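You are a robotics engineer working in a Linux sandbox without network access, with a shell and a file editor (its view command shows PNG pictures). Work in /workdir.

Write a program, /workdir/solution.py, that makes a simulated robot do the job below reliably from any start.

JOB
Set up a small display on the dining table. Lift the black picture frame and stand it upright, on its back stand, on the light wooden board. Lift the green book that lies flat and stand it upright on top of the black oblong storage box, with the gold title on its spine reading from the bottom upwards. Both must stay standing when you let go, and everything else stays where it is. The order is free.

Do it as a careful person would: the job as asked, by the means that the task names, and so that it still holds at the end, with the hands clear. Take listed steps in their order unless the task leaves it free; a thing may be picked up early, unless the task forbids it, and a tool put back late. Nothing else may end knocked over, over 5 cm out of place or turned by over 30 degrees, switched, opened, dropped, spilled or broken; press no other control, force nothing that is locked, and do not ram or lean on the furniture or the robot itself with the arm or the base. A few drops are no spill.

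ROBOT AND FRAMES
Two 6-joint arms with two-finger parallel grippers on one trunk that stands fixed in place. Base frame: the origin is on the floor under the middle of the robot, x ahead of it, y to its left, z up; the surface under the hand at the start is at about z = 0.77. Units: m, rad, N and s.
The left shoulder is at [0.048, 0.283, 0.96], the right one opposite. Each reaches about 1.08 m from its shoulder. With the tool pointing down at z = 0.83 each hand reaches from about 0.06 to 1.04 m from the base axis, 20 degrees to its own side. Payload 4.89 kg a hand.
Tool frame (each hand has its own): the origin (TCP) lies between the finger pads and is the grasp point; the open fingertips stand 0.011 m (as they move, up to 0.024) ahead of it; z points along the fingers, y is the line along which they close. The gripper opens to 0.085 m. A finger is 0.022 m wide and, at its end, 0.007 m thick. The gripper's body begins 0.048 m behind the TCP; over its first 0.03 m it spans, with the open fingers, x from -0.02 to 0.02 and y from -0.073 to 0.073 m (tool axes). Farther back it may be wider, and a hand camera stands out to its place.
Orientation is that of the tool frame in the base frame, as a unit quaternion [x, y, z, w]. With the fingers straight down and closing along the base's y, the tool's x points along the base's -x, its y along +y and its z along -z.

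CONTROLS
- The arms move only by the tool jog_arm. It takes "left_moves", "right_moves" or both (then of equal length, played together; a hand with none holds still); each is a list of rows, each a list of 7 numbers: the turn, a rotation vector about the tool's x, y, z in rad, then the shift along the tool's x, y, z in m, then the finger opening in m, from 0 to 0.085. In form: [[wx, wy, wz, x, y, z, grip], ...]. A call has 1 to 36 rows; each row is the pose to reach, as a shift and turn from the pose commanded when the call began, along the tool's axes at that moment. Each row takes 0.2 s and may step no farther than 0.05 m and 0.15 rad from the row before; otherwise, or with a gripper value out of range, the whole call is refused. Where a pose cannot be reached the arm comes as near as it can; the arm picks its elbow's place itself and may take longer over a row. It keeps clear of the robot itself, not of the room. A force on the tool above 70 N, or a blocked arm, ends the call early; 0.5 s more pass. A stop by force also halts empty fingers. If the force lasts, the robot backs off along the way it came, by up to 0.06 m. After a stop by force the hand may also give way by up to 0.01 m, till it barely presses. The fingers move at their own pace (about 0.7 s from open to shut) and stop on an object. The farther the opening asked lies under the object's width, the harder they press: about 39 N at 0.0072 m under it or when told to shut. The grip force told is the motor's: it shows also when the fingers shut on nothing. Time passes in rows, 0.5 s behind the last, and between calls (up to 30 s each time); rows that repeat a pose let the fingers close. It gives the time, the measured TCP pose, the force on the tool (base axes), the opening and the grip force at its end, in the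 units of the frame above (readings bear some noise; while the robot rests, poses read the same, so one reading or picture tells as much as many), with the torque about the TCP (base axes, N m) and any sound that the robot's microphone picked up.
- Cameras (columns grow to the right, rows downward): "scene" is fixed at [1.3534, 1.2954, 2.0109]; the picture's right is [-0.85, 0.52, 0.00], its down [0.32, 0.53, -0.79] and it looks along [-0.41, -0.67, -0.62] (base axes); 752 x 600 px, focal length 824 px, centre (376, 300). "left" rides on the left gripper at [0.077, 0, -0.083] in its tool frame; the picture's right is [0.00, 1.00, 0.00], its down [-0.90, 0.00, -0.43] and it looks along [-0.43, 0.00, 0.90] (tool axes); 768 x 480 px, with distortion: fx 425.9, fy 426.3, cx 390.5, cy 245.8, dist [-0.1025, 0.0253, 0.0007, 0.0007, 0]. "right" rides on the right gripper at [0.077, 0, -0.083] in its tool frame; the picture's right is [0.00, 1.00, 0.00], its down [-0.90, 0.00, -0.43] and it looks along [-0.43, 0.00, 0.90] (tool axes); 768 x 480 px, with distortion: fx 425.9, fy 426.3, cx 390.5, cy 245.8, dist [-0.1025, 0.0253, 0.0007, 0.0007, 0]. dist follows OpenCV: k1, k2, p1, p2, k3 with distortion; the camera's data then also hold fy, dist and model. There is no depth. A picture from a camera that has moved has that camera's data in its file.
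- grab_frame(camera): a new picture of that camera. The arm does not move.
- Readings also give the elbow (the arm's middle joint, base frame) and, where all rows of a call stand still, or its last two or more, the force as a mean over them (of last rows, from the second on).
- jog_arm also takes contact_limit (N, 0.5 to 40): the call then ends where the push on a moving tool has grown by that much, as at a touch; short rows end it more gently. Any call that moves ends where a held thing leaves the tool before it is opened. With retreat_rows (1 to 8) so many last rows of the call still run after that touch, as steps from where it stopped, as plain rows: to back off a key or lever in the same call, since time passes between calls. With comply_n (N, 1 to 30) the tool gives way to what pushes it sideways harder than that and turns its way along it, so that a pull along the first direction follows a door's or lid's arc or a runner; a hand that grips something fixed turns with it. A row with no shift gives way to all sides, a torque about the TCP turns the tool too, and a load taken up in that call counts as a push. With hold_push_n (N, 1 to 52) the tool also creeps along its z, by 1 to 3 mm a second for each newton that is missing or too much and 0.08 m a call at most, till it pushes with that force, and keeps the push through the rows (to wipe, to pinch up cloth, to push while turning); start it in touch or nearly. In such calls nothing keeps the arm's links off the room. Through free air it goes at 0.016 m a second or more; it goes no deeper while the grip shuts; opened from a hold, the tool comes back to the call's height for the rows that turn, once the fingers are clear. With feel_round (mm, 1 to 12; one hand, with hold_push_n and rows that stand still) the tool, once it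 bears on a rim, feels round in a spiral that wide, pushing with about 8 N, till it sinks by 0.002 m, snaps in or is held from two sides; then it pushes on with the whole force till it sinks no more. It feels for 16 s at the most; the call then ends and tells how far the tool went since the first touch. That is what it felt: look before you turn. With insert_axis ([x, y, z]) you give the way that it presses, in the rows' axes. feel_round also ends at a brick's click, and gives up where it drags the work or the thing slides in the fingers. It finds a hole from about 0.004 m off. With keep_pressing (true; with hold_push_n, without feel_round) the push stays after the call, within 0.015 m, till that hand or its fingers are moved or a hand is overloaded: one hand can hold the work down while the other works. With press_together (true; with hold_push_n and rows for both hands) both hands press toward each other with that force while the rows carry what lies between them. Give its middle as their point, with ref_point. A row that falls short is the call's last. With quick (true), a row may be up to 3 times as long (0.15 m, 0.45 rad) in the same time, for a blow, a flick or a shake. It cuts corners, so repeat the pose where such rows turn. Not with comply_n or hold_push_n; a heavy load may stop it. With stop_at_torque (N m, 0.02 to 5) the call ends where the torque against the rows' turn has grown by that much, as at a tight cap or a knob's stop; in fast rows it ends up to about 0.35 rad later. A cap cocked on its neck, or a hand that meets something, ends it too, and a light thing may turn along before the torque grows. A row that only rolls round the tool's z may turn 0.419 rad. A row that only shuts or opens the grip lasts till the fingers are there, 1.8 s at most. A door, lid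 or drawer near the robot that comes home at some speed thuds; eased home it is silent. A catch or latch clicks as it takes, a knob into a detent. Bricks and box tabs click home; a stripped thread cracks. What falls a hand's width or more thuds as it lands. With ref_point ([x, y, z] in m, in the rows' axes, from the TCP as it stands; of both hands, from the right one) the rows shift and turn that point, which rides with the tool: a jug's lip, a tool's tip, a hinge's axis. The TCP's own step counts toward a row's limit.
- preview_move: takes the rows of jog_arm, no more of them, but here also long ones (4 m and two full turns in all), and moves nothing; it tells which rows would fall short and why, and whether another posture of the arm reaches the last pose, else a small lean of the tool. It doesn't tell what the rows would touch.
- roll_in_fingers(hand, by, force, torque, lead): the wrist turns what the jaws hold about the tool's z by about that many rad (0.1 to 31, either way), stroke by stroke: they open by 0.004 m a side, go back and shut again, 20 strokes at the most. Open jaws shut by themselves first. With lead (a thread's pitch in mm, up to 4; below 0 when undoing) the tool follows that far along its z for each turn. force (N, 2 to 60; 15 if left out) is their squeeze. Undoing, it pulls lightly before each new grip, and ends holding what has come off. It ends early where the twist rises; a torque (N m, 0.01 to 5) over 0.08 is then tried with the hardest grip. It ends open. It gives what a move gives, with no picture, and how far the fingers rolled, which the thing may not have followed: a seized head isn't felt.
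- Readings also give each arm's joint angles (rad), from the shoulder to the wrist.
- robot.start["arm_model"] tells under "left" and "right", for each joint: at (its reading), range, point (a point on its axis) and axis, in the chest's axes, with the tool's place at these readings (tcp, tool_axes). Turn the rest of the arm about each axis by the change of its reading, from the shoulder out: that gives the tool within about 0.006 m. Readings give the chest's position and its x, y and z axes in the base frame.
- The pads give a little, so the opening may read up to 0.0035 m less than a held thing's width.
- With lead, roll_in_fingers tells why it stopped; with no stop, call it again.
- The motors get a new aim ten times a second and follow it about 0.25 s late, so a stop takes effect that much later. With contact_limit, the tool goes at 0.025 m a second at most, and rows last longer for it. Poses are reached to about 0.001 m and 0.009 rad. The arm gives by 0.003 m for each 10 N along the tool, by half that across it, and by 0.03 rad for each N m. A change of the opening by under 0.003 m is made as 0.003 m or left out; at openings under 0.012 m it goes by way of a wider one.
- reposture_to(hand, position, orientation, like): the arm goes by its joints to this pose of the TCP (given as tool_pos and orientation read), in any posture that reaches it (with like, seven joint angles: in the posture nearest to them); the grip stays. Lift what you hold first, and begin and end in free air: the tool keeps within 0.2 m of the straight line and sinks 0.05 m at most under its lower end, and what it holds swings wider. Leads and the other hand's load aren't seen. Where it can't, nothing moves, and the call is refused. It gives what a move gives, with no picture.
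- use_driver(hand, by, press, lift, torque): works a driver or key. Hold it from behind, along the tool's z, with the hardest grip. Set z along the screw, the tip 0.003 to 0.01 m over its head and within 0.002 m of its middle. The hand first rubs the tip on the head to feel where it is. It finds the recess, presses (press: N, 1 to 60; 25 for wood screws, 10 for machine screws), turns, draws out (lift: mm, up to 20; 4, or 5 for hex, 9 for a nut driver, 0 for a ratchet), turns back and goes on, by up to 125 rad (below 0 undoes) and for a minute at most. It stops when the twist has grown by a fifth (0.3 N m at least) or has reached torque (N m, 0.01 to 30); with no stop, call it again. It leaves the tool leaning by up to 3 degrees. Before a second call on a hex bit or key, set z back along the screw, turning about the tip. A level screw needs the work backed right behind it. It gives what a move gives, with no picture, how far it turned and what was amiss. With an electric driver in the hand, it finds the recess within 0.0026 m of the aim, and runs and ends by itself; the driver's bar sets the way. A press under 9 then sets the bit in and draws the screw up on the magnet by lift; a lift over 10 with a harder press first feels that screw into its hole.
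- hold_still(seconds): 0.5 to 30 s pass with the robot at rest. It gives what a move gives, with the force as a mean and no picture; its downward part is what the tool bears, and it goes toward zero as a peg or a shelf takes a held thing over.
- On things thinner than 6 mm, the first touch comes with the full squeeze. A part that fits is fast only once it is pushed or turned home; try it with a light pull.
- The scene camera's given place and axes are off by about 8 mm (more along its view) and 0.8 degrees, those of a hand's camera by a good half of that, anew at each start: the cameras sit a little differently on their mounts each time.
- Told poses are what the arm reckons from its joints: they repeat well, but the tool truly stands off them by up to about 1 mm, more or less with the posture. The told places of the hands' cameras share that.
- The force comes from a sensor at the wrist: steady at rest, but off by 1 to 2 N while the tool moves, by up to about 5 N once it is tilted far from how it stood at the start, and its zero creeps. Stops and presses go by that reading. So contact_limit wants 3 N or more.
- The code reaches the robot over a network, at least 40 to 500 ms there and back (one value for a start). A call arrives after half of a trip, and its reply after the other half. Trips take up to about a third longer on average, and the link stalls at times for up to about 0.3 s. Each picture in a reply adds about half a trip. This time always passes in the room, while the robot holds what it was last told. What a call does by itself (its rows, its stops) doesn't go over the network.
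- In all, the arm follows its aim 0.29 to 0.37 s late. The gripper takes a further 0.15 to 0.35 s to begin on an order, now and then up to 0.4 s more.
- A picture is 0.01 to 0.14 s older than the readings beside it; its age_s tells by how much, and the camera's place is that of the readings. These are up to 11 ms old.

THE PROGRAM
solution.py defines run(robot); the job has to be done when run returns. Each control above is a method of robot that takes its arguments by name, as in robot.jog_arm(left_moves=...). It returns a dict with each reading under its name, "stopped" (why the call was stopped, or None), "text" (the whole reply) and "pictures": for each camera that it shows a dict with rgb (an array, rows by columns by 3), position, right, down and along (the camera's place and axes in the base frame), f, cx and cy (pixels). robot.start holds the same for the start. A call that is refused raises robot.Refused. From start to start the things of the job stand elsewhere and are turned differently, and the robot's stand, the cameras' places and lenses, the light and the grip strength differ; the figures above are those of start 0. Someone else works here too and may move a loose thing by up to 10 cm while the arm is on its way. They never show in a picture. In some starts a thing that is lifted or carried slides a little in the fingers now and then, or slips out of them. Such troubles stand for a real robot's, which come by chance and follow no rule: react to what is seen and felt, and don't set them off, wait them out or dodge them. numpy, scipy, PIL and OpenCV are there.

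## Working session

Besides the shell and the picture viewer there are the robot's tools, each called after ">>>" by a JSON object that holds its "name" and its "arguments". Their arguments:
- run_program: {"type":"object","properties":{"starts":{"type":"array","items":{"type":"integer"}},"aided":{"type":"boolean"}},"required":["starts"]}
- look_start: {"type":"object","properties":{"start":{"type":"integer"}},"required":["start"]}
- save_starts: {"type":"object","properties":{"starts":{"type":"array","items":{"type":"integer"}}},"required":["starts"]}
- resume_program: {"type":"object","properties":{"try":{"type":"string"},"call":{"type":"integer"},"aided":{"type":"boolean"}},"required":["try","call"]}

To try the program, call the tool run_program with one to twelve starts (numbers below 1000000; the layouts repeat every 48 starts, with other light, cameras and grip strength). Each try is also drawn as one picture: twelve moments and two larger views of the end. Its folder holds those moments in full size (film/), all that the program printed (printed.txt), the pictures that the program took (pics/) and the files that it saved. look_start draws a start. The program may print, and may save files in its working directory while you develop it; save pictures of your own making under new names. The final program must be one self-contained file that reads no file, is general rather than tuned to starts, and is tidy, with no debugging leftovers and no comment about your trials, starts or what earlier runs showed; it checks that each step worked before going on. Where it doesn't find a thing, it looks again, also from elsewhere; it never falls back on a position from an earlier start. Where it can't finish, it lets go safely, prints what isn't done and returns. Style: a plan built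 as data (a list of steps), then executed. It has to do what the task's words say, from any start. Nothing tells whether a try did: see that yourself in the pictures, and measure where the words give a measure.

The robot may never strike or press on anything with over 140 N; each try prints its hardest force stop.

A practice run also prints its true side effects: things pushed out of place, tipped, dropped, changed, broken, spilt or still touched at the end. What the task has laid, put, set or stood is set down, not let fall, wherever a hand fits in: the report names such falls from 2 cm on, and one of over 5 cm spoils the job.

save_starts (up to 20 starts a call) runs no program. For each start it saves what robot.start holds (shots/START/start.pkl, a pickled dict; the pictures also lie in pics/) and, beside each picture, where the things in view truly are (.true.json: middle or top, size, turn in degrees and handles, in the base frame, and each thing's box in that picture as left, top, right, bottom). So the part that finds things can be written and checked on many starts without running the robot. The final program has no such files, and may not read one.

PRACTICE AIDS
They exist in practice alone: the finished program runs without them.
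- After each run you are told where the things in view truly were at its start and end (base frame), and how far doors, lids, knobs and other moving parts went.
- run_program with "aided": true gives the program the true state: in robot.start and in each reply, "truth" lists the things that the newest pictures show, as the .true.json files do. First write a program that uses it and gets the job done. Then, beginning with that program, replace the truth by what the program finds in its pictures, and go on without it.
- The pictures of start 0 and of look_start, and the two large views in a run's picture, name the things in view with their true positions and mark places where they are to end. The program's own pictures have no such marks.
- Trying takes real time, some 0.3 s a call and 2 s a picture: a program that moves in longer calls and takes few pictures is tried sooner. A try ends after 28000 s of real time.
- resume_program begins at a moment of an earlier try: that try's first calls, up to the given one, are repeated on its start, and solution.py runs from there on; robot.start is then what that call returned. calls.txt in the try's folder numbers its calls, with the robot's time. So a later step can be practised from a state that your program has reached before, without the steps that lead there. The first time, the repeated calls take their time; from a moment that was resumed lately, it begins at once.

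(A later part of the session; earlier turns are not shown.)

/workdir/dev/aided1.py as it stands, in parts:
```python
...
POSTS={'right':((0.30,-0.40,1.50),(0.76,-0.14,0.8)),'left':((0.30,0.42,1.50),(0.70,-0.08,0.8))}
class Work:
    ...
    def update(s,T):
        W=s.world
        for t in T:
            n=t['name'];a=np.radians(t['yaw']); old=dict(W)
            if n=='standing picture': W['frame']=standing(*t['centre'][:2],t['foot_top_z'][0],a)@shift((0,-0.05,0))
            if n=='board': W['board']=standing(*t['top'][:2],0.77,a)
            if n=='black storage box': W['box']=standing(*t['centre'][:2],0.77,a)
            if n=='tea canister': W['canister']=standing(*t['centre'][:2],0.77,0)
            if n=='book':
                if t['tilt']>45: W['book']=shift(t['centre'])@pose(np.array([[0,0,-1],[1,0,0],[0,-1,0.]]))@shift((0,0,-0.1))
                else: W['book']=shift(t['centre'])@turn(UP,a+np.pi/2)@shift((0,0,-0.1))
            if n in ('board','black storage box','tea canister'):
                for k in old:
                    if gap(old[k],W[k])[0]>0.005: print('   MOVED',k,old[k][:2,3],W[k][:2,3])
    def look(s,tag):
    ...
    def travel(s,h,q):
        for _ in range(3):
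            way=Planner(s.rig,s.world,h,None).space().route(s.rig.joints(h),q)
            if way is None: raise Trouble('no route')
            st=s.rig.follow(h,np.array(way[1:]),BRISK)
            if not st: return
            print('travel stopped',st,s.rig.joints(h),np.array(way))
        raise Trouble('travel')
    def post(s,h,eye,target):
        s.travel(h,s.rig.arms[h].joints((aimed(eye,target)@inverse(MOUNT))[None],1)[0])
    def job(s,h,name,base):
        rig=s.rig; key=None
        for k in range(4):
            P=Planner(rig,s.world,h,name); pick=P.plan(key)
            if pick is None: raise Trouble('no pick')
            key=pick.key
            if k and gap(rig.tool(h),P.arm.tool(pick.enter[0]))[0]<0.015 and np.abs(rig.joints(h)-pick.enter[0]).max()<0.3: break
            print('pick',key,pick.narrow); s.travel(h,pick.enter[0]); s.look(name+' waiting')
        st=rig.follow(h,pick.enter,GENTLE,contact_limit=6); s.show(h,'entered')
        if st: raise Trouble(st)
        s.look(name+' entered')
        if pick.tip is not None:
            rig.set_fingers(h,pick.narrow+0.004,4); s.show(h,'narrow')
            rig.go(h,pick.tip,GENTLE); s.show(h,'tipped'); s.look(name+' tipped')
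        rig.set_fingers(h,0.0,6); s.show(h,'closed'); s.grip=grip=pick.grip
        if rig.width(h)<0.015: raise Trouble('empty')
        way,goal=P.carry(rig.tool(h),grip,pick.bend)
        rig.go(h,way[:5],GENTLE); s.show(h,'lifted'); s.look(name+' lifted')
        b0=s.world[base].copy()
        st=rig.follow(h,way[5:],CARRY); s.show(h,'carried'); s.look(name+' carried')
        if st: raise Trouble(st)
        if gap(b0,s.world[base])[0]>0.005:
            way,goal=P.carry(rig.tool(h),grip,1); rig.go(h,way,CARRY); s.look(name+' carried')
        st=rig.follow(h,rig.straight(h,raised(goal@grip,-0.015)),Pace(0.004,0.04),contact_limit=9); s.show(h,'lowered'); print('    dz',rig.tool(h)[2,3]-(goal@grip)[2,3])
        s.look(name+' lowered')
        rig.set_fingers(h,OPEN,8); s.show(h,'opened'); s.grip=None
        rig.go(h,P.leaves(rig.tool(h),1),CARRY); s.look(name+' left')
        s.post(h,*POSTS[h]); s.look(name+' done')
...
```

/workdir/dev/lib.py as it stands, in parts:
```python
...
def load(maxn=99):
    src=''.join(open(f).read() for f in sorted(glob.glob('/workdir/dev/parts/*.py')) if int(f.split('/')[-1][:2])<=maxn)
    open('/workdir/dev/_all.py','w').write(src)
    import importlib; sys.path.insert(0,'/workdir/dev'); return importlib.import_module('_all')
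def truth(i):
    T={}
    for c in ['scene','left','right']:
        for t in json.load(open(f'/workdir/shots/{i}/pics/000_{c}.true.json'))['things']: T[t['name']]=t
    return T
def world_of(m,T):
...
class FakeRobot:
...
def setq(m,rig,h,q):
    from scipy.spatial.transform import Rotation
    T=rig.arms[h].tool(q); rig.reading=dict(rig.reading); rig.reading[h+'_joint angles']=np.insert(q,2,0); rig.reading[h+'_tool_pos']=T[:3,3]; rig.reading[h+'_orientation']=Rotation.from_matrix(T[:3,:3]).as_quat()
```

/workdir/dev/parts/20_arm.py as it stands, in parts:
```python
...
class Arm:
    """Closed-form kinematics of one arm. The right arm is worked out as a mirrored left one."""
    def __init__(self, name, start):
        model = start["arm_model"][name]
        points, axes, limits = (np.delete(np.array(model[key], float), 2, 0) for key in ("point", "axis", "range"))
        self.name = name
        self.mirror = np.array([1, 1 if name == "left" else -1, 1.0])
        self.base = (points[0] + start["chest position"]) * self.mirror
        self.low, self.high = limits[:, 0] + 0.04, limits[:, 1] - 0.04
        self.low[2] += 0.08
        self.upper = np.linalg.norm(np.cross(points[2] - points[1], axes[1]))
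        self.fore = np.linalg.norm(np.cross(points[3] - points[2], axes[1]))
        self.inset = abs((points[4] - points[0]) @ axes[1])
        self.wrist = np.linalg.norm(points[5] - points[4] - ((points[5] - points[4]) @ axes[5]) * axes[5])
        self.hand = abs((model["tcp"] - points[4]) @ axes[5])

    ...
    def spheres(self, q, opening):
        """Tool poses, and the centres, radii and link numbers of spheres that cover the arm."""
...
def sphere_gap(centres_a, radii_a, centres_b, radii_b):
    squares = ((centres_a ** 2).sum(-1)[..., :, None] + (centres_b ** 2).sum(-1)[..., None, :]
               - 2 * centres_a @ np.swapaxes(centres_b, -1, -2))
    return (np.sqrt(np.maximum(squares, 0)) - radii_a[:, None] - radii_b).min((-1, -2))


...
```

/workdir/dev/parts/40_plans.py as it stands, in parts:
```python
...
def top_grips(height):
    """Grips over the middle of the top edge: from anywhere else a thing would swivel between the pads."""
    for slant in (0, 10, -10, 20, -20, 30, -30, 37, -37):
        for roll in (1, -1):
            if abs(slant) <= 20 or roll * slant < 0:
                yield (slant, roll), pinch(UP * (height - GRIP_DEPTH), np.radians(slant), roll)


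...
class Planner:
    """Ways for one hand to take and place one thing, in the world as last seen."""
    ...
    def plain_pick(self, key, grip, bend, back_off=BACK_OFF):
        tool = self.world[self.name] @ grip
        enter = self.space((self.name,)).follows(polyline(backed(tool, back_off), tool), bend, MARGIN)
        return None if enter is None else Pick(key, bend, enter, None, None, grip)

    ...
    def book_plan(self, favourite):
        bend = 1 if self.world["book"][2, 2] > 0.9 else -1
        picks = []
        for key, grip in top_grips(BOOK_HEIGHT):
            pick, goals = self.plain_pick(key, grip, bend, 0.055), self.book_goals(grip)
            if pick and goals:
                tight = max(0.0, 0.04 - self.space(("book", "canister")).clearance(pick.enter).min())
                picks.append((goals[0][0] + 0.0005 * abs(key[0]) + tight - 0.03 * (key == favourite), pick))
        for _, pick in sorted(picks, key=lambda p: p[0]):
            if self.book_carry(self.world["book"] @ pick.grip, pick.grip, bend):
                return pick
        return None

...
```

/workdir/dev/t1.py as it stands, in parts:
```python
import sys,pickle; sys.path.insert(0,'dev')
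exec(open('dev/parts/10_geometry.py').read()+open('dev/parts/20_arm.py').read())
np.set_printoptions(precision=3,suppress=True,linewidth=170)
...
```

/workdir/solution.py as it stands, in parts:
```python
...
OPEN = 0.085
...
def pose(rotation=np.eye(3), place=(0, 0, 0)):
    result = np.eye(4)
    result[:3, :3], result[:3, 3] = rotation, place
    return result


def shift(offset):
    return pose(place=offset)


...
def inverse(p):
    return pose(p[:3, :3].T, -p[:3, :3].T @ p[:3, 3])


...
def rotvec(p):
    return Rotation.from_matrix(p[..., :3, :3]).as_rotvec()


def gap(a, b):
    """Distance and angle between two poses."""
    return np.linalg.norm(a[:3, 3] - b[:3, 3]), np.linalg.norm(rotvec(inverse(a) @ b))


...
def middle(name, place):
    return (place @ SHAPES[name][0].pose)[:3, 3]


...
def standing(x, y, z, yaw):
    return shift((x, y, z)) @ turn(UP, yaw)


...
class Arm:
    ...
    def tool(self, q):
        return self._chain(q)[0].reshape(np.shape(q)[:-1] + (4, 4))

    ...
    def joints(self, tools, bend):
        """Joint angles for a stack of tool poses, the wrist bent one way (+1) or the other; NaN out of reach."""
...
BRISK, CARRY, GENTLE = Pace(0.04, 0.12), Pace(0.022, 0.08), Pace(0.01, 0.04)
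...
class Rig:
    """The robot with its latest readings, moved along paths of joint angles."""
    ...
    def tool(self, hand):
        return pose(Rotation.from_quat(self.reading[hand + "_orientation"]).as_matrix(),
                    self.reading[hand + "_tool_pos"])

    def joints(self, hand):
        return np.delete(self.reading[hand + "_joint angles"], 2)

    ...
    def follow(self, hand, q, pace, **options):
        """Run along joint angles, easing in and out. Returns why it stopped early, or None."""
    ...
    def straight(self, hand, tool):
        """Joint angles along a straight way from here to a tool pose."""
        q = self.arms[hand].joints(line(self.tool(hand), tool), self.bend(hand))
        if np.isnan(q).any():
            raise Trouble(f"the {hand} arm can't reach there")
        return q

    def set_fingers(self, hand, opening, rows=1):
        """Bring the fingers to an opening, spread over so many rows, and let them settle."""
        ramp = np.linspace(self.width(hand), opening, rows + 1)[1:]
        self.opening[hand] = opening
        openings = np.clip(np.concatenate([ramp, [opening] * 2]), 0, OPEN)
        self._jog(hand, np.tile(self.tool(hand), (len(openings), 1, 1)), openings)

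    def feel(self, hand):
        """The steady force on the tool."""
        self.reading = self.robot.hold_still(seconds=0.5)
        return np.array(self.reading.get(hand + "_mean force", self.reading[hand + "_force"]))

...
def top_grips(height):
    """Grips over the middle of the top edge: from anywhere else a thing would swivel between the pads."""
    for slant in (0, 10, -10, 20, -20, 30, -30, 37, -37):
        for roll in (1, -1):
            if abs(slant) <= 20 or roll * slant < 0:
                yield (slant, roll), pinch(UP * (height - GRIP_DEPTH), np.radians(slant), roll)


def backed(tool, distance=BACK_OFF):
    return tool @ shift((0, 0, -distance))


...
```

```bash
cd /workdir; ls runs/005_start0; python3 - <<'E'
import pickle,numpy as np
from scipy.spatial.transform import Rotation as R
for s in (21,24,10):
    L=pickle.load(open(f'runs/005_start{s}/looks.pkl','rb'))
    for l in L:
        if l['grip'] is None and 'tipped' not in l['tag']: continue
        h,n=('right','standing picture') if 'frame' in l['tag'] else ('left','book')
        r=l['reading']; Rm=R.from_quat(r[h+'_orientation']).as_matrix()
        t=l['truth'].get(n)
        if t: print(s,l['tag'],np.round(Rm.T@(np.array(t['centre'])-r[h+'_tool_pos']),4),t['tilt'],t['foot_top_z'])
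E
grep -n "tipped\|closed\|narrow" runs/005_start24/printed.txt runs/005_start10/printed.txt | cut -c1-180
```

```text
calls.txt
film
film.png
looks.pkl
pics
printed.txt
solution.py
21 frame tipped [-0.0002  0.0424  0.1473] 11 [0.77, 1.117]
21 frame lifted [0.0002 0.0508 0.1443] 14 [0.818, 1.168]
21 frame carried [-0.0002  0.0497  0.1515] 1 [0.812, 1.146]
21 frame lowered [-0.0006  0.0502  0.1514] 0 [0.79, 1.121]
24 frame tipped [-0.023   0.038   0.1388] 21 [0.77, 1.122]
24 frame lifted [-0.0241  0.0486  0.1433] 16 [0.818, 1.169]
24 frame carried [-0.0236  0.0472  0.1437] 1 [0.818, 1.151]
24 frame lowered [-0.0237  0.0482  0.1434] 1 [0.79, 1.122]
24 book lifted [0.0138 0.0008 0.0775] 90 [0.959, 0.986]
24 book carried [ 0.0067 -0.0003  0.0819] 4 [0.917, 1.127]
24 book lowered [0.0063 0.0003 0.0814] 4 [0.895, 1.104]
10 frame tipped [-0.088  -0.039   0.1185] 13 [0.77, 1.119]
10 frame lifted [-0.0869 -0.0512  0.1148] 17 [0.818, 1.171]
10 frame carried [-0.0882 -0.0484  0.1229] 2 [0.81, 1.149]
10 frame lowered [-0.09   -0.0495  0.1217] 1 [0.791, 1.126]
10 book lifted [-0.0131 -0.0005  0.0783] 90 [0.959, 0.987]
10 book carried [-0.0168  0.0008  0.0948] 1 [0.907, 1.109]
10 book lowered [-0.0168  0.0009  0.0949] 0 [0.895, 1.096]
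runs/005_start24/printed.txt:6:  narrow 21.4 None p [0.9972, -0.0699, 1.0792] F [-0.7, -0.3, 1.3] T [0.01, 0.05, 0.05] w 0.0645 0.0
runs/005_start24/printed.txt:7:  tipped 24.6 None p [0.9085, -0.0853, 1.0692] F [-1.1, -0.5, 0.2] T [0.11, 0.01, 0.05] w 0.0645 1.0
runs/005_start24/printed.txt:8:look frame tipped 24.6 [('stand', [0.985, -0.071, 0.946], -80.0, 21), ('book', [0.52, 0.23, 0.933], -179.0, 90)]
runs/005_start24/printed.txt:9:  closed 28.8 None p [0.908, -0.0856, 1.0693] F [-0.6, -0.6, 0.4] T [0.09, 0.03, 0.07] w 0.022 36.8
runs/005_start24/printed.txt:25:  closed 78.1 None p [0.4418, 0.2298, 0.9332] F [-4.5, 1.4, 3.0] T [-0.01, 0.38, -0.27] w 0.026 37.2
runs/005_start10/printed.txt:6:  narrow 20.8 None p [1.0927, -0.2643, 1.0788] F [-0.8, -1.7, 0.4] T [0.14, -0.09, 0.26] w 0.0666 0.0
runs/005_start10/printed.txt:7:  tipped 24.2 None p [1.0192, -0.2036, 1.0976] F [1.3, -2.4, 0.1] T [0.21, -0.01, 0.21] w 0.0666 0.5
runs/005_start10/printed.txt:8:look frame tipped 24.2 [('stand', [1.024, -0.207, 0.945], 51.0, 13), ('book', [0.52, 0.18, 0.933], -179.0, 90)]
runs/005_start10/printed.txt:9:  closed 28.4 None p [1.02, -0.2038, 1.0984] F [-0.1, -2.6, 1.0] T [0.08, 0.11, 0.27] w 0.0221 31.4
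runs/005_start10/printed.txt:25:  closed 74.7 None p [0.4411, 0.1806, 0.933] F [3.1, -0.5, 1.1] T [0.05, 0.15, -0.08] w 0.0259 31.7
```

View /workdir/runs/005_start24/film.png

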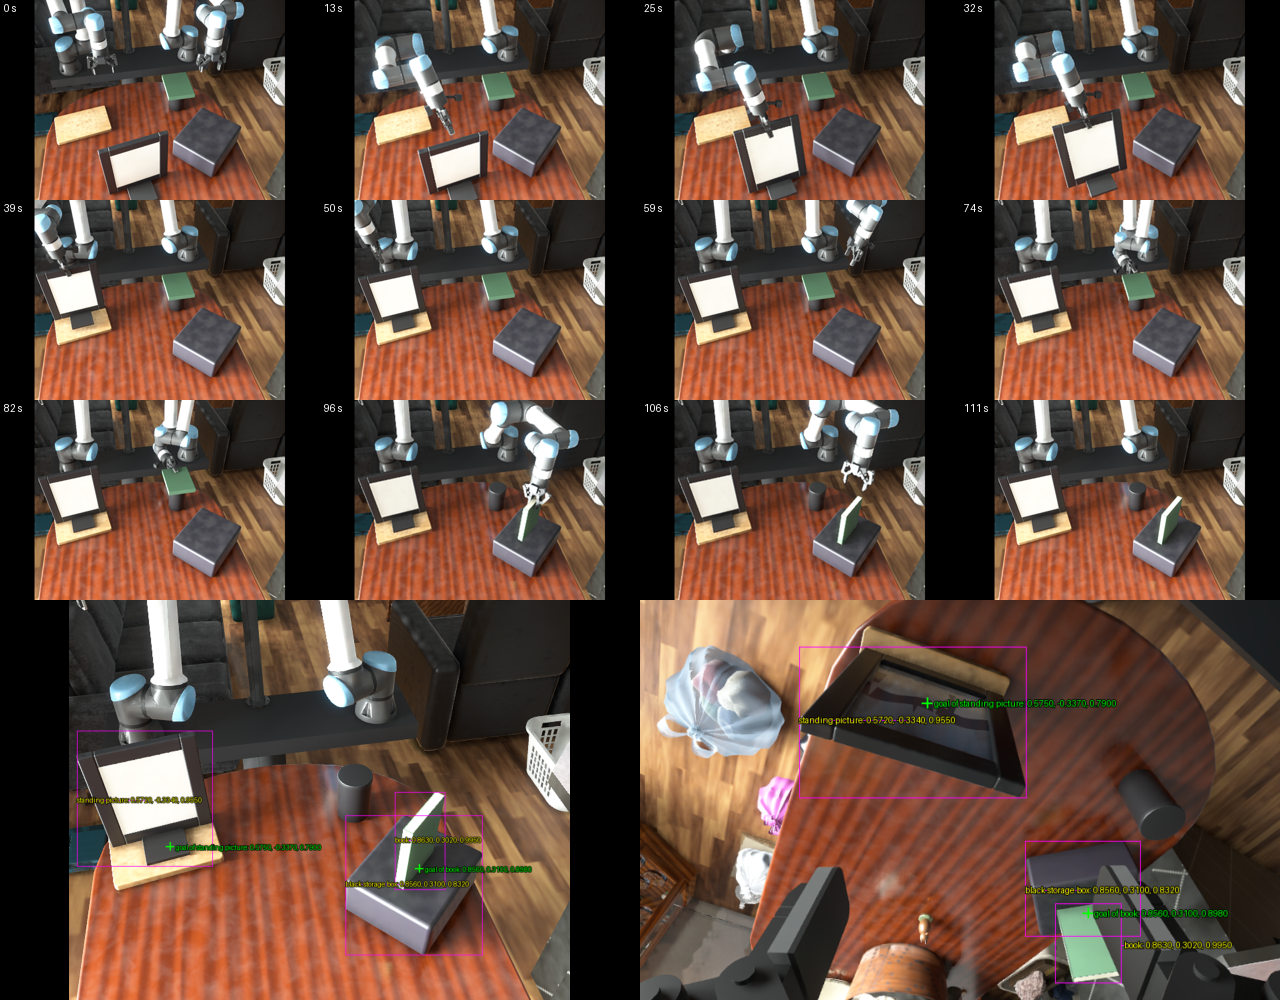

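```bash
cd /workdir; cat > dev/exp3.py <<'E'
def run(robot):
    w=Work(robot); rig=w.rig; A=rig.arms['left']
    w.post('right',*POSTS['right'])
    out=[]
    for q6 in (-1.571,1.571):
        q0=np.array([0.5,-0.1,2.3,0.629,-2.0,q6]); w.travel('left',q0)
        for bx,by in ((0.47,0.13),(0.47,0.23),(0.52,0.18),(0.47,0.18),(0.57,0.23),(0.44,0.26)):
            B=shift((bx,by,0.933))@pose(np.array([[0,0,-1],[1,0,0],[0,-1,0.]]))@shift((0,0,-0.1))
            for key,grip in top_grips(0.2):
                for back in (0.0,0.055):
                    T=backed(B@grip,back); q=A.joints(T[None],-1)[0]
                    if np.isnan(q).any() or q[5]*q6<0: continue
                    rel=inverse(rig.tool('left'))@A.tool(np.linspace(rig.joints('left'),q,9)[1:])
                    rep=robot.preview_move(left_moves=np.column_stack([rotvec(rel),rel[:,:3,3],np.full(8,OPEN)]).tolist())
                    out.append((bx,by,key,back,q,rep['text']))
    pickle.dump(out,open('prev.pkl','wb'))
E
cat dev/parts/[1234]*.py dev/aided1.py dev/exp3.py > solution.py
```

```text
(no output)
```

>>> {"name": "run_program", "arguments": {"starts": [5], "aided": true}}

```text
start 5: the program ran to its end; ended at 26 s after 109 calls; force stops 0; side effects: none; picture: runs/006_start5/film.png
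truly, at the start (base frame, m): standing picture middle [0.77, -0.437, 0.935], turned -83.0 degrees; board top [0.458, -0.156, 0.79], turned 163.0 degrees; book middle [0.52, 0.18, 0.933], turned -179.0 degrees; black storage box middle [0.803, 0.229, 0.832], turned 107.0 degrees; tea canister middle [0.52, 0.18, 0.837], turned 180.0 degrees; wooden board middle [0.458, -0.156, 0.78], turned 163.0 degrees
truly, at the end (base frame, m): standing picture middle [0.77, -0.437, 0.935], turned -83.0 degrees; board top [0.458, -0.156, 0.79], turned 163.0 degrees; book middle [0.52, 0.18, 0.933], turned -179.0 degrees; black storage box middle [0.803, 0.229, 0.832], turned 107.0 degrees; tea canister middle [0.52, 0.18, 0.837], turned 180.0 degrees; wooden board middle [0.458, -0.156, 0.78], turned 163.0 degrees
```

```bash
cd /workdir; cat > dev/t5.py <<'E'
import sys; sys.path.insert(0,'/workdir/dev')
from lib import *
m=load(40); A=m.Arm('left',FakeRobot(0).start)
rows=[]
for bx,by,key,back,q,t in pickle.load(open('runs/006_start5/prev.pkl','rb')):
    tool,c,r,l=A.spheres(q,0.085)
    g=lambda a,b: float(m.sphere_gap(c[:,a],r[a],c[:,b],r[b])[0])
    rows.append((t!='every row is in reach',round(g(l>=4,l<=1),3),round(g(l>=6,l==3),3),bx,by,key,back,np.round(q[[2,4,5]],2),t[28:150]))
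print('bad'); [print(*r[1:]) for r in rows if r[0]]
ok=[r for r in rows if not r[0]]
print('ok'); [print(*r[1:-1]) for r in sorted(ok,key=lambda r:r[1])[:5]+sorted(ok,key=lambda r:r[2])[:6]]
E
python3 dev/t5.py
```

```text
bad
0.186 0.023 0.47 0.13 (10, 1) 0.055 [ 2.33 -2.8  -1.57] row 7, 8 (row 7: the arm would meet the robot's body; short by 0.018 m and 0.017 rad; no clear posture reaches the last po
0.216 0.018 0.47 0.13 (20, 1) 0.0 [ 2.2  -2.87 -1.57] row 6, 7, 8 (row 6: the arm would meet the robot's body; short by 0.004 m and 0.017 rad; no clear posture reaches the last
0.021 0.058 0.47 0.23 (0, 1) 0.055 [ 2.76 -2.2  -1.57] row 8 (row 8: the arm would meet the robot's body; short by 0.011 m and 0.0 rad; no clear posture reaches the last pose fr
0.149 0.02 0.47 0.23 (20, 1) 0.055 [ 2.46 -2.85 -1.57] row 7, 8 (row 7: the arm would meet the robot's body; short by 0.026 m and 0.052 rad; no clear posture reaches the last po
0.196 0.03 0.52 0.18 (20, 1) 0.0 [ 2.29 -2.66 -1.57] row 8 (row 8: the arm would meet the robot's body; short by 0.006 m and 0.017 rad; no clear posture reaches the last pose 
0.195 0.022 0.52 0.18 (20, 1) 0.055 [ 2.29 -2.82 -1.57] row 7, 8 (row 7: the arm would meet the robot's body; short by 0.018 m and 0.035 rad; no clear posture reaches the last po
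0.147 0.027 0.47 0.18 (10, 1) 0.055 [ 2.47 -2.71 -1.57] row 8 (row 8: the arm would meet the robot's body; short by 0.021 m and 0.017 rad; no clear posture reaches the last pose 
0.018 0.067 0.47 0.18 (-10, 1) 0.055 [ 2.77 -1.99 -1.57] row 8 (row 8: the arm would meet the robot's body; short by 0.009 m and 0.0 rad; no clear posture reaches the last pose fr
0.183 0.024 0.47 0.18 (20, 1) 0.0 [ 2.34 -2.77 -1.57] row 7, 8 (row 7: the arm would meet the robot's body; short by 0.01 m and 0.017 rad; no clear posture reaches the last pos
0.013 0.086 0.47 0.18 (-20, 1) 0.0 [ 2.78 -1.42 -1.57] row 8 (row 8: the arm would meet the robot's body; short by 0.01 m and 0.017 rad; no clear posture reaches the last pose f
-0.002 0.1 0.57 0.23 (-20, 1) 0.055 [ 2.82 -0.88 -1.57] row 7, 8 (row 7: the arm would meet the robot's body; short by 0.011 m and 0.017 rad; no clear posture reaches the last po
0.009 0.108 0.57 0.23 (-30, 1) 0.055 [ 2.81 -0.43 -1.57] row 8 (row 8: the arm would meet the robot's body; short by 0.023 m and 0.052 rad; no clear posture reaches the last pose 
0.117 0.018 0.44 0.26 (20, 1) 0.055 [ 2.56 -2.87 -1.57] row 6, 7, 8 (row 6: the arm would meet the robot's body; short by 0.005 m and 0.017 rad; no clear posture reaches the last
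0.186 0.023 0.47 0.13 (10, -1) 0.055 [ 2.33 -2.8   1.57] row 7, 8 (row 7: the arm would meet the robot's body; short by 0.017 m and 0.017 rad; no clear posture reaches the last po
0.216 0.018 0.47 0.13 (20, -1) 0.0 [ 2.2  -2.87  1.57] row 7, 8 (row 7: the arm would meet the robot's body; short by 0.026 m and 0.052 rad; no clear posture reaches the last po
0.021 0.058 0.47 0.23 (0, -1) 0.055 [ 2.76 -2.2   1.57] row 8 (row 8: the arm would meet the robot's body; short by 0.011 m and 0.0 rad; no clear posture reaches the last pose fr
0.142 0.02 0.47 0.23 (20, -1) 0.055 [ 2.46 -2.85  1.57] row 7, 8 (row 7: the arm would meet the robot's body; short by 0.026 m and 0.052 rad; no clear posture reaches the last po
0.178 0.017 0.47 0.23 (30, -1) 0.0 [ 2.36 -2.88  1.57] row 6, 7, 8 (row 6: the arm would meet the robot's body; short by 0.006 m and 0.017 rad; no clear posture reaches the last
0.196 0.03 0.52 0.18 (20, -1) 0.0 [ 2.29 -2.66  1.57] row 8 (row 8: the arm would meet the robot's body; short by 0.005 m and 0.017 rad; no clear posture reaches the last pose 
0.195 0.022 0.52 0.18 (20, -1) 0.055 [ 2.29 -2.82  1.57] row 7, 8 (row 7: the arm would meet the robot's body; short by 0.017 m and 0.035 rad; no clear posture reaches the last po
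0.224 0.017 0.52 0.18 (30, -1) 0.0 [ 2.17 -2.88  1.57] row 6, 7, 8 (row 6: the arm would meet the robot's body; short by 0.005 m and 0.017 rad; no clear posture reaches the last
0.147 0.027 0.47 0.18 (10, -1) 0.055 [ 2.47 -2.71  1.57] row 8 (row 8: the arm would meet the robot's body; short by 0.019 m and 0.017 rad; no clear posture reaches the last pose 
0.018 0.067 0.47 0.18 (-10, -1) 0.055 [ 2.77 -1.99  1.57] row 8 (row 8: the arm would meet the robot's body; short by 0.01 m and 0.0 rad; no clear posture reaches the last pose fro
0.183 0.024 0.47 0.18 (20, -1) 0.0 [ 2.34 -2.77  1.57] row 7, 8 (row 7: the arm would meet the robot's body; short by 0.008 m and 0.017 rad; no clear posture reaches the last po
0.013 0.086 0.47 0.18 (-20, -1) 0.0 [ 2.78 -1.42  1.57] row 8 (row 8: the arm would meet the robot's body; short by 0.01 m and 0.017 rad; no clear posture reaches the last pose f
-0.002 0.1 0.57 0.23 (-20, -1) 0.055 [ 2.82 -0.88  1.57] row 7, 8 (row 7: the arm would meet the robot's body; short by 0.011 m and 0.017 rad; no clear posture reaches the last po
0.213 0.029 0.57 0.23 (30, -1) 0.0 [ 2.22 -2.69  1.57] row 8 (row 8: the arm would meet the robot's body; short by 0.011 m and 0.035 rad; no clear posture reaches the last pose 
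0.212 0.021 0.57 0.23 (30, -1) 0.055 [ 2.22 -2.83  1.57] row 7, 8 (row 7: the arm would meet the robot's body; short by 0.018 m and 0.07 rad; no clear posture reaches the last pos
0.231 0.02 0.57 0.23 (37, -1) 0.0 [ 2.13 -2.84  1.57] row 7, 8 (row 7: the arm would meet the robot's body; short by 0.019 m and 0.087 rad; no clear posture reaches the last po
0.1 0.018 0.44 0.26 (20, -1) 0.055 [ 2.56 -2.87  1.57] row 6, 7, 8 (row 6: the arm would meet the robot's body; short by 0.004 m and 0.0 rad; no clear posture reaches the last p
0.136 0.017 0.44 0.26 (30, -1) 0.0 [ 2.46 -2.88  1.57] row 6, 7, 8 (row 6: the arm would meet the robot's body; short by 0.006 m and 0.017 rad; no clear posture reaches the last
ok
0.022 0.075 0.47 0.13 (-20, 1) 0.055 [ 2.76 -1.77 -1.57]
0.022 0.075 0.47 0.13 (-20, -1) 0.055 [ 2.76 -1.77  1.57]
0.023 0.086 0.57 0.23 (-10, 1) 0.055 [ 2.76 -1.43 -1.57]
0.023 0.086 0.57 0.23 (-10, -1) 0.055 [ 2.76 -1.43  1.57]
0.03 0.098 0.47 0.13 (-37, 1) 0.0 [ 2.74 -1.   -1.57]
0.187 0.031 0.47 0.13 (10, 1) 0.0 [ 2.33 -2.64 -1.57]
0.145 0.031 0.47 0.23 (20, 1) 0.0 [ 2.47 -2.65 -1.57]
0.187 0.031 0.47 0.13 (10, -1) 0.0 [ 2.33 -2.64  1.57]
0.145 0.031 0.47 0.23 (20, -1) 0.0 [ 2.47 -2.65  1.57]
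0.102 0.032 0.44 0.26 (20, 1) 0.0 [ 2.58 -2.64 -1.57]
0.102 0.032 0.44 0.26 (20, -1) 0.0 [ 2.58 -2.64  1.57]
```

```bash
cd /workdir; python3 - <<'E'
p='dev/parts/20_arm.py'; s=open(p).read()
s=s.replace("""        self.low[2] += 0.08
""","""        # The elbow is never quite straight, and neither it nor the wrist folds so far that the arm meets itself.
        self.low[2], self.high[2], self.low[4], self.high[4] = 0.12, 2.735, -2.58, 2.58
""")
open(p,'w').write(s)
p='dev/parts/40_plans.py'; s=open(p).read()
s=s.replace("for slant in (0, 10, -10, 20, -20, 30, -30, 37, -37):","for slant in (0, 5, -5, 10, -10, 15, -15, 22, -22, 30, -30, 37, -37):").replace("if abs(slant) <= 20 or","if abs(slant) < 25 or")
s=s.replace("bend, 0.055)","bend, 0.048)")
open(p,'w').write(s)
p='dev/aided1.py'; s=open(p).read()
s=s.replace("import pickle\n","import pickle\nsay=print\ndef print(*a): say(*a,file=open('log.txt','a'))\n")
s=s[:s.index('def run(robot)')]+'''def run(robot):
    w=Work(robot); rig=w.rig
    for h in POSTS: w.post(h,*POSTS[h])
    w.look('survey')
    for h,name,base in (('right','frame','board'),('left','book','box')):
        if name=='book':
            c=middle('book',w.world['book']); w.post('left',c+(0,0.27,0.22),c+(0,0.05,0)); w.look('spine')
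        for attempt in range(3):
            try:
                w.job(h,name,base); break
            except Trouble as e:
                print('TROUBLE',e); say('TROUBLE',name,rig.reading['clock'],rig.reading[h+'_tool_pos'],str(e)[:90]); print(rig.reading['text']); rig.feel('left'); w.grip=None; w.look('trouble')
                t=w.log[-1]['truth'].get('book' if name=='book' else 'standing picture'); say(t and (t['centre'],t['tilt']))
                if not t or (name=='frame' and t['tilt']>5) or (name=='book' and t['centre'][2]<0.92): return
                rig.set_fingers(h,OPEN,4)
                try: rig.follow(h,rig.straight(h,backed(rig.tool(h),0.04)),GENTLE)
                except Trouble: pass
'''
s=s.replace("if gap(old[k],W[k])[0]>0.005: print('   MOVED',k,old[k][:2,3],W[k][:2,3])","if gap(old[k],W[k])[0]>0.005: say('MOVED',k,s.rig.reading['clock'],old[k][:2,3],W[k][:2,3],s.log[-1]['tag'] if s.log else '')")
s=s.replace("""            if n in ('board','black storage box','tea canister'):""","""            if n in ('board','black storage box','tea canister') or not s.log or s.log[-1]['tag'].split()[-1] in ('survey','waiting','spine','done'):""")
s=s.replace("print('    dz',rig.tool(h)[2,3]-(goal@grip)[2,3])","say(name,pick.key,'dz %.3f'%(rig.tool(h)[2,3]-(goal@grip)[2,3]))")
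s=s.replace("print('travel stopped'","say('travel stopped'")
open(p,'w').write(s)
E
cat > dev/t6.py <<'E'
import sys; sys.path.insert(0,'/workdir/dev')
from lib import *
m=load(40)
rig=m.Rig(FakeRobot(0)); W=world_of(m,truth(5)); del W['frame'],W['box']
setq(m,rig,'right',np.array([-0.1,-0.4,1.3,1.1,1.57,0]))
for bx in (0.42,0.47,0.52,0.57,0.62):
    out=[]
    for by in (0.08,0.13,0.18,0.23,0.28):
        W['book']=m.shift((bx,by,0.933))@m.pose(np.array([[0,0,-1],[1,0,0],[0,-1,0.]]))@m.shift((0,0,-0.1)); W['canister']=m.standing(bx,by,0.77,0)
        P=m.Planner(rig,W,'left','book'); k=[key[0] for key,g in m.top_grips(0.2) if P.plain_pick(key,g,-1,0.048)]
        out.append(f'{min(k)}..{max(k)}' if k else '-')
    print(bx,out)
E
python3 dev/t6.py; cat dev/parts/[1234]*.py dev/aided1.py > solution.py
```

```text
0.42 ['-22..-10', '-15..-5', '-5..-5', '-', '-']
0.47 ['-30..-5', '-15..0', '-5..5', '5..10', '15..15']
0.52 ['-37..0', '-22..5', '-10..10', '0..15', '10..15']
0.57 ['-37..5', '-37..10', '-37..15', '-5..15', '5..22']
0.62 ['-37..10', '-37..15', '-37..15', '-37..22', '-30..22']
```

>>> {"name": "run_program", "arguments": {"starts": [0,1,2,3,4,6,7,8,9,11,12,13], "aided": true}}

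```text
start 0: the program ran to its end; ended at 95 s after 70 calls; force stops 0; side effects: none; picture: runs/007_start0/film.png
truly, at the start (base frame, m): standing picture middle [0.906, -0.077, 0.935], turned -92.0 degrees; board top [0.545, -0.216, 0.79], turned -40.0 degrees; book middle [0.52, 0.23, 0.933], turned -179.0 degrees; black storage box middle [0.881, 0.292, 0.832], turned 80.0 degrees; tea canister middle [0.52, 0.23, 0.837], turned 180.0 degrees; wooden board middle [0.545, -0.216, 0.78], turned -40.0 degrees
truly, at the end (base frame, m): standing picture middle [0.543, -0.216, 0.955], turned -40.0 degrees; board top [0.545, -0.216, 0.79], turned -40.0 degrees; book middle [0.88, 0.293, 0.995], turned 80.0 degrees; black storage box middle [0.881, 0.292, 0.832], turned 80.0 degrees
frame (-30, 1, 0) dz 0.016
book (10, 1) dz 0.000

start 1: the program ran to its end; ended at 106 s after 71 calls; force stops 0; side effects: none; picture: runs/007_start1/film.png
truly, at the start (base frame, m): standing picture middle [0.815, -0.211, 0.935], turned 64.0 degrees; board top [0.472, -0.153, 0.79], turned 0.0 degrees; book middle [0.52, 0.13, 0.933], turned -179.0 degrees; black storage box middle [0.9, 0.209, 0.832], turned 145.0 degrees; tea canister middle [0.52, 0.13, 0.837], turned 180.0 degrees; wooden board middle [0.472, -0.153, 0.78], turned 0.0 degrees
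truly, at the end (base frame, m): standing picture middle [0.472, -0.154, 0.955], turned 0.0 degrees; board top [0.472, -0.153, 0.79], turned 0.0 degrees; book middle [0.902, 0.206, 0.995], turned -125.0 degrees; black storage box middle [0.9, 0.209, 0.832], turned 145.0 degrees
frame (5, 1, 0) dz 0.000
book (-15, 1) dz -0.002

start 2: the program ran to its end; ended at 106 s after 76 calls; force stops 0; side effects: none; picture: runs/007_start2/film.png
truly, at the start (base frame, m): standing picture middle [0.903, -0.165, 0.935], turned -72.0 degrees; board top [0.618, -0.37, 0.79], turned -105.0 degrees; book middle [0.47, 0.13, 0.933], turned -179.0 degrees; black storage box middle [0.831, 0.177, 0.832], turned -169.0 degrees; tea canister middle [0.47, 0.13, 0.837], turned 180.0 degrees; wooden board middle [0.618, -0.37, 0.78], turned -105.0 degrees
truly, at the end (base frame, m): standing picture middle [0.615, -0.37, 0.955], turned -105.0 degrees; board top [0.618, -0.37, 0.79], turned -105.0 degrees; book middle [0.831, 0.175, 0.995], turned -169.0 degrees; black storage box middle [0.831, 0.177, 0.832], turned -169.0 degrees
frame (0, 1, 10) dz 0.007
book (-5, 1) dz 0.005

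start 3: the program ran to its end; ended at 136 s after 93 calls; force stops 0; side effects: none; picture: runs/007_start3/film.png
truly, at the start (base frame, m): standing picture middle [0.929, -0.293, 0.935], turned -163.0 degrees; board top [0.57, -0.135, 0.79], turned -1.0 degrees; book middle [0.57, 0.18, 0.933], turned -179.0 degrees; black storage box middle [0.837, 0.2, 0.832], turned -57.0 degrees; tea canister middle [0.57, 0.18, 0.837], turned 180.0 degrees; wooden board middle [0.57, -0.135, 0.78], turned -1.0 degrees
truly, at the end (base frame, m): standing picture middle [0.557, -0.134, 0.955], turned -1.0 degrees; board top [0.57, -0.135, 0.79], turned -1.0 degrees; book middle [0.837, 0.201, 0.995], turned 123.0 degrees; black storage box middle [0.837, 0.2, 0.832], turned -57.0 degrees
TROUBLE frame 32.9 [0.7061, -0.2084, 1.1304] stopped in row 22 (right hand): the held thing left the tool; the commanded pose is now th
([0.783, -0.231, 0.935], 0)
frame (0, 1, 0) dz 0.031
book (5, 1) dz 0.022

start 4: the program ran to its end; ended at 44 s after 24 calls; force stops 0; side effects: standing frame tipped; picture: runs/007_start4/film.png
truly, at the start (base frame, m): standing picture middle [0.999, -0.147, 0.935], turned 150.0 degrees; board top [0.524, -0.25, 0.79], turned -144.0 degrees; book middle [0.52, 0.13, 0.933], turned -179.0 degrees; black storage box middle [0.919, 0.251, 0.832], turned -138.0 degrees; tea canister middle [0.52, 0.13, 0.837], turned -180.0 degrees; wooden board middle [0.524, -0.25, 0.78], turned -144.0 degrees
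truly, at the end (base frame, m): standing picture middle [1.153, 0.064, 0.831], turned 144.0 degrees; board top [0.524, -0.25, 0.79], turned -144.0 degrees; book middle [0.52, 0.13, 0.933], turned -179.0 degrees; black storage box middle [0.9, 0.281, 0.832], turned -132.0 degrees
TROUBLE frame 40.1 [0.9846, -0.1711, 1.146] the right arm stopped: stopped in row 9 (right hand): the held thing left the tool; the co
MOVED box 41.6 [0.919 0.251] [0.9   0.281] frame tipped
([1.153, 0.064, 0.831], 90)

start 6: the program ran to its end; ended at 106 s after 75 calls; force stops 0; side effects: none; picture: runs/007_start6/film.png
truly, at the start (base frame, m): standing picture middle [0.819, -0.09, 0.935], turned 125.0 degrees; board top [0.416, -0.085, 0.79], turned 27.0 degrees; book middle [0.52, 0.18, 0.933], turned -179.0 degrees; black storage box middle [0.77, 0.316, 0.832], turned -57.0 degrees; tea canister middle [0.52, 0.18, 0.837], turned -180.0 degrees; wooden board middle [0.416, -0.085, 0.78], turned 27.0 degrees
truly, at the end (base frame, m): standing picture middle [0.416, -0.084, 0.955], turned 27.0 degrees; board top [0.416, -0.085, 0.79], turned 27.0 degrees; book middle [0.769, 0.317, 0.995], turned 123.0 degrees; black storage box middle [0.77, 0.316, 0.832], turned -57.0 degrees
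frame (-15, 1, 10) dz 0.001
book (0, 1) dz -0.000

start 7: the program ran to its end; ended at 122 s after 95 calls; force stops 0; side effects: none; picture: runs/007_start7/film.png
truly, at the start (base frame, m): standing picture middle [0.926, -0.146, 0.935], turned -77.0 degrees; board top [0.458, -0.178, 0.79], turned 165.0 degrees; book middle [0.57, 0.18, 0.933], turned -179.0 degrees; black storage box middle [0.891, 0.275, 0.832], turned -109.0 degrees; tea canister middle [0.57, 0.18, 0.837], turned 180.0 degrees
truly, at the end (base frame, m): standing picture middle [0.458, -0.18, 0.955], turned -15.0 degrees; board top [0.458, -0.178, 0.79], turned 165.0 degrees; book middle [0.891, 0.276, 0.995], turned 71.0 degrees; black storage box middle [0.891, 0.275, 0.832], turned -109.0 degrees
TROUBLE frame 27.6 [0.8511, -0.1639, 1.1294] the right arm stopped: stopped in row 8 (right hand): the held thing left the tool; the co
([0.926, -0.146, 0.935], 0)
frame (0, 1, 10) dz 0.006
book (10, 1) dz 0.001

start 8: the program ran to its end; ended at 103 s after 75 calls; force stops 0; side effects: none; picture: runs/007_start8/film.png
truly, at the start (base frame, m): standing picture middle [0.933, -0.123, 0.935], turned -70.0 degrees; board top [0.625, -0.118, 0.79], turned 135.0 degrees; book middle [0.52, 0.18, 0.933], turned -179.0 degrees; black storage box middle [0.844, 0.252, 0.832], turned -179.0 degrees; tea canister middle [0.52, 0.18, 0.837], turned 180.0 degrees; wooden board middle [0.625, -0.118, 0.78], turned 135.0 degrees
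truly, at the end (base frame, m): standing picture middle [0.625, -0.117, 0.955], turned -45.0 degrees; board top [0.625, -0.118, 0.79], turned 135.0 degrees; book middle [0.844, 0.253, 0.995], turned 91.0 degrees; black storage box middle [0.844, 0.252, 0.832], turned -179.0 degrees
frame (0, 1, 18) dz 0.000
book (5, 1) dz -0.001

start 9: the program ran to its end; ended at 83 s after 58 calls; force stops 0; side effects: none; picture: runs/007_start9/film.png
truly, at the start (base frame, m): standing picture middle [0.834, -0.224, 0.935], turned 55.0 degrees; board top [0.501, -0.222, 0.79], turned 3.0 degrees; book middle [0.47, 0.13, 0.933], turned -179.0 degrees; black storage box middle [0.746, 0.263, 0.832], turned -84.0 degrees; tea canister middle [0.47, 0.13, 0.837], turned 180.0 degrees; wooden board middle [0.501, -0.222, 0.78], turned 3.0 degrees
truly, at the end (base frame, m): standing picture middle [0.501, -0.221, 0.955], turned 3.0 degrees; board top [0.501, -0.222, 0.79], turned 3.0 degrees; book middle [0.47, 0.13, 0.933], turned -179.0 degrees; black storage box middle [0.746, 0.263, 0.832], turned -84.0 degrees; tea canister middle [0.47, 0.13, 0.837], turned 180.0 degrees
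frame (10, 1, 0) dz 0.001
travel stopped the arm left its way [ 0.204 -0.124  2.135  1.545  0.005 -0.567] [[-0.236 -0.236  1.899  1.578  1.241 -1.826]
 [ 1.07   0.096  2.509  1.016 -2.433  1.525]
 [ 0.955  0.177  2.471  1.078 -2.526  1.571]]
TROUBLE book 54.9 [0.3666, -0.0276, 1.1688] no route
([0.47, 0.13, 0.933], 90)
TROUBLE book 66.5 [0.374, 0.0109, 1.169] no route
([0.47, 0.13, 0.933], 90)
TROUBLE book 74.7 [0.3819, 0.0505, 1.1691] no route
([0.47, 0.13, 0.933], 90)

start 11: the program ran to its end; ended at 102 s after 75 calls; force stops 0; side effects: none; picture: runs/007_start11/film.png
truly, at the start (base frame, m): standing picture middle [0.979, -0.262, 0.935], turned 66.0 degrees; board top [0.548, -0.354, 0.79], turned -125.0 degrees; book middle [0.52, 0.18, 0.933], turned -179.0 degrees; black storage box middle [0.78, 0.294, 0.832], turned -32.0 degrees; tea canister middle [0.52, 0.18, 0.837], turned 180.0 degrees; wooden board middle [0.548, -0.354, 0.78], turned -125.0 degrees
truly, at the end (base frame, m): standing picture middle [0.545, -0.353, 0.955], turned 55.0 degrees; board top [0.548, -0.354, 0.79], turned -125.0 degrees; book middle [0.781, 0.295, 0.995], turned 58.0 degrees; black storage box middle [0.78, 0.294, 0.832], turned -32.0 degrees
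frame (30, -1, 18) dz 0.001
book (0, 1) dz 0.000

start 12: the program ran to its end; ended at 133 s after 71 calls; force stops 0; side effects: none; picture: runs/007_start12/film.png
truly, at the start (base frame, m): standing picture middle [0.752, -0.083, 0.935], turned -137.0 degrees; board top [0.402, -0.11, 0.79], turned 167.0 degrees; book middle [0.47, 0.23, 0.933], turned -179.0 degrees; black storage box middle [0.801, 0.381, 0.832], turned -22.0 degrees; tea canister middle [0.47, 0.23, 0.837], turned 180.0 degrees; wooden board middle [0.402, -0.11, 0.78], turned 167.0 degrees
truly, at the end (base frame, m): standing picture middle [0.4, -0.11, 0.955], turned -13.0 degrees; board top [0.402, -0.11, 0.79], turned 167.0 degrees; book middle [0.8, 0.382, 0.995], turned 68.0 degrees; black storage box middle [0.801, 0.381, 0.832], turned -22.0 degrees
frame (0, 1, 0) dz 0.016
book (5, 1) dz 0.019

start 13: the program ran to its end; ended at 109 s after 71 calls; force stops 0; side effects: none; picture: runs/007_start13/film.png
truly, at the start (base frame, m): standing picture middle [0.777, -0.137, 0.935], turned 91.0 degrees; board top [0.51, -0.198, 0.79], turned -38.0 degrees; book middle [0.52, 0.13, 0.933], turned -179.0 degrees; black storage box middle [0.813, 0.212, 0.832], turned -140.0 degrees; tea canister middle [0.52, 0.13, 0.837], turned 180.0 degrees; wooden board middle [0.51, -0.198, 0.78], turned -38.0 degrees
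truly, at the end (base frame, m): standing picture middle [0.509, -0.198, 0.955], turned -38.0 degrees; board top [0.51, -0.198, 0.79], turned -38.0 degrees; book middle [0.813, 0.212, 0.995], turned 130.0 degrees; black storage box middle [0.813, 0.212, 0.832], turned -140.0 degrees
frame (10, 1, 0) dz -0.000
book (0, 1) dz 0.002
```

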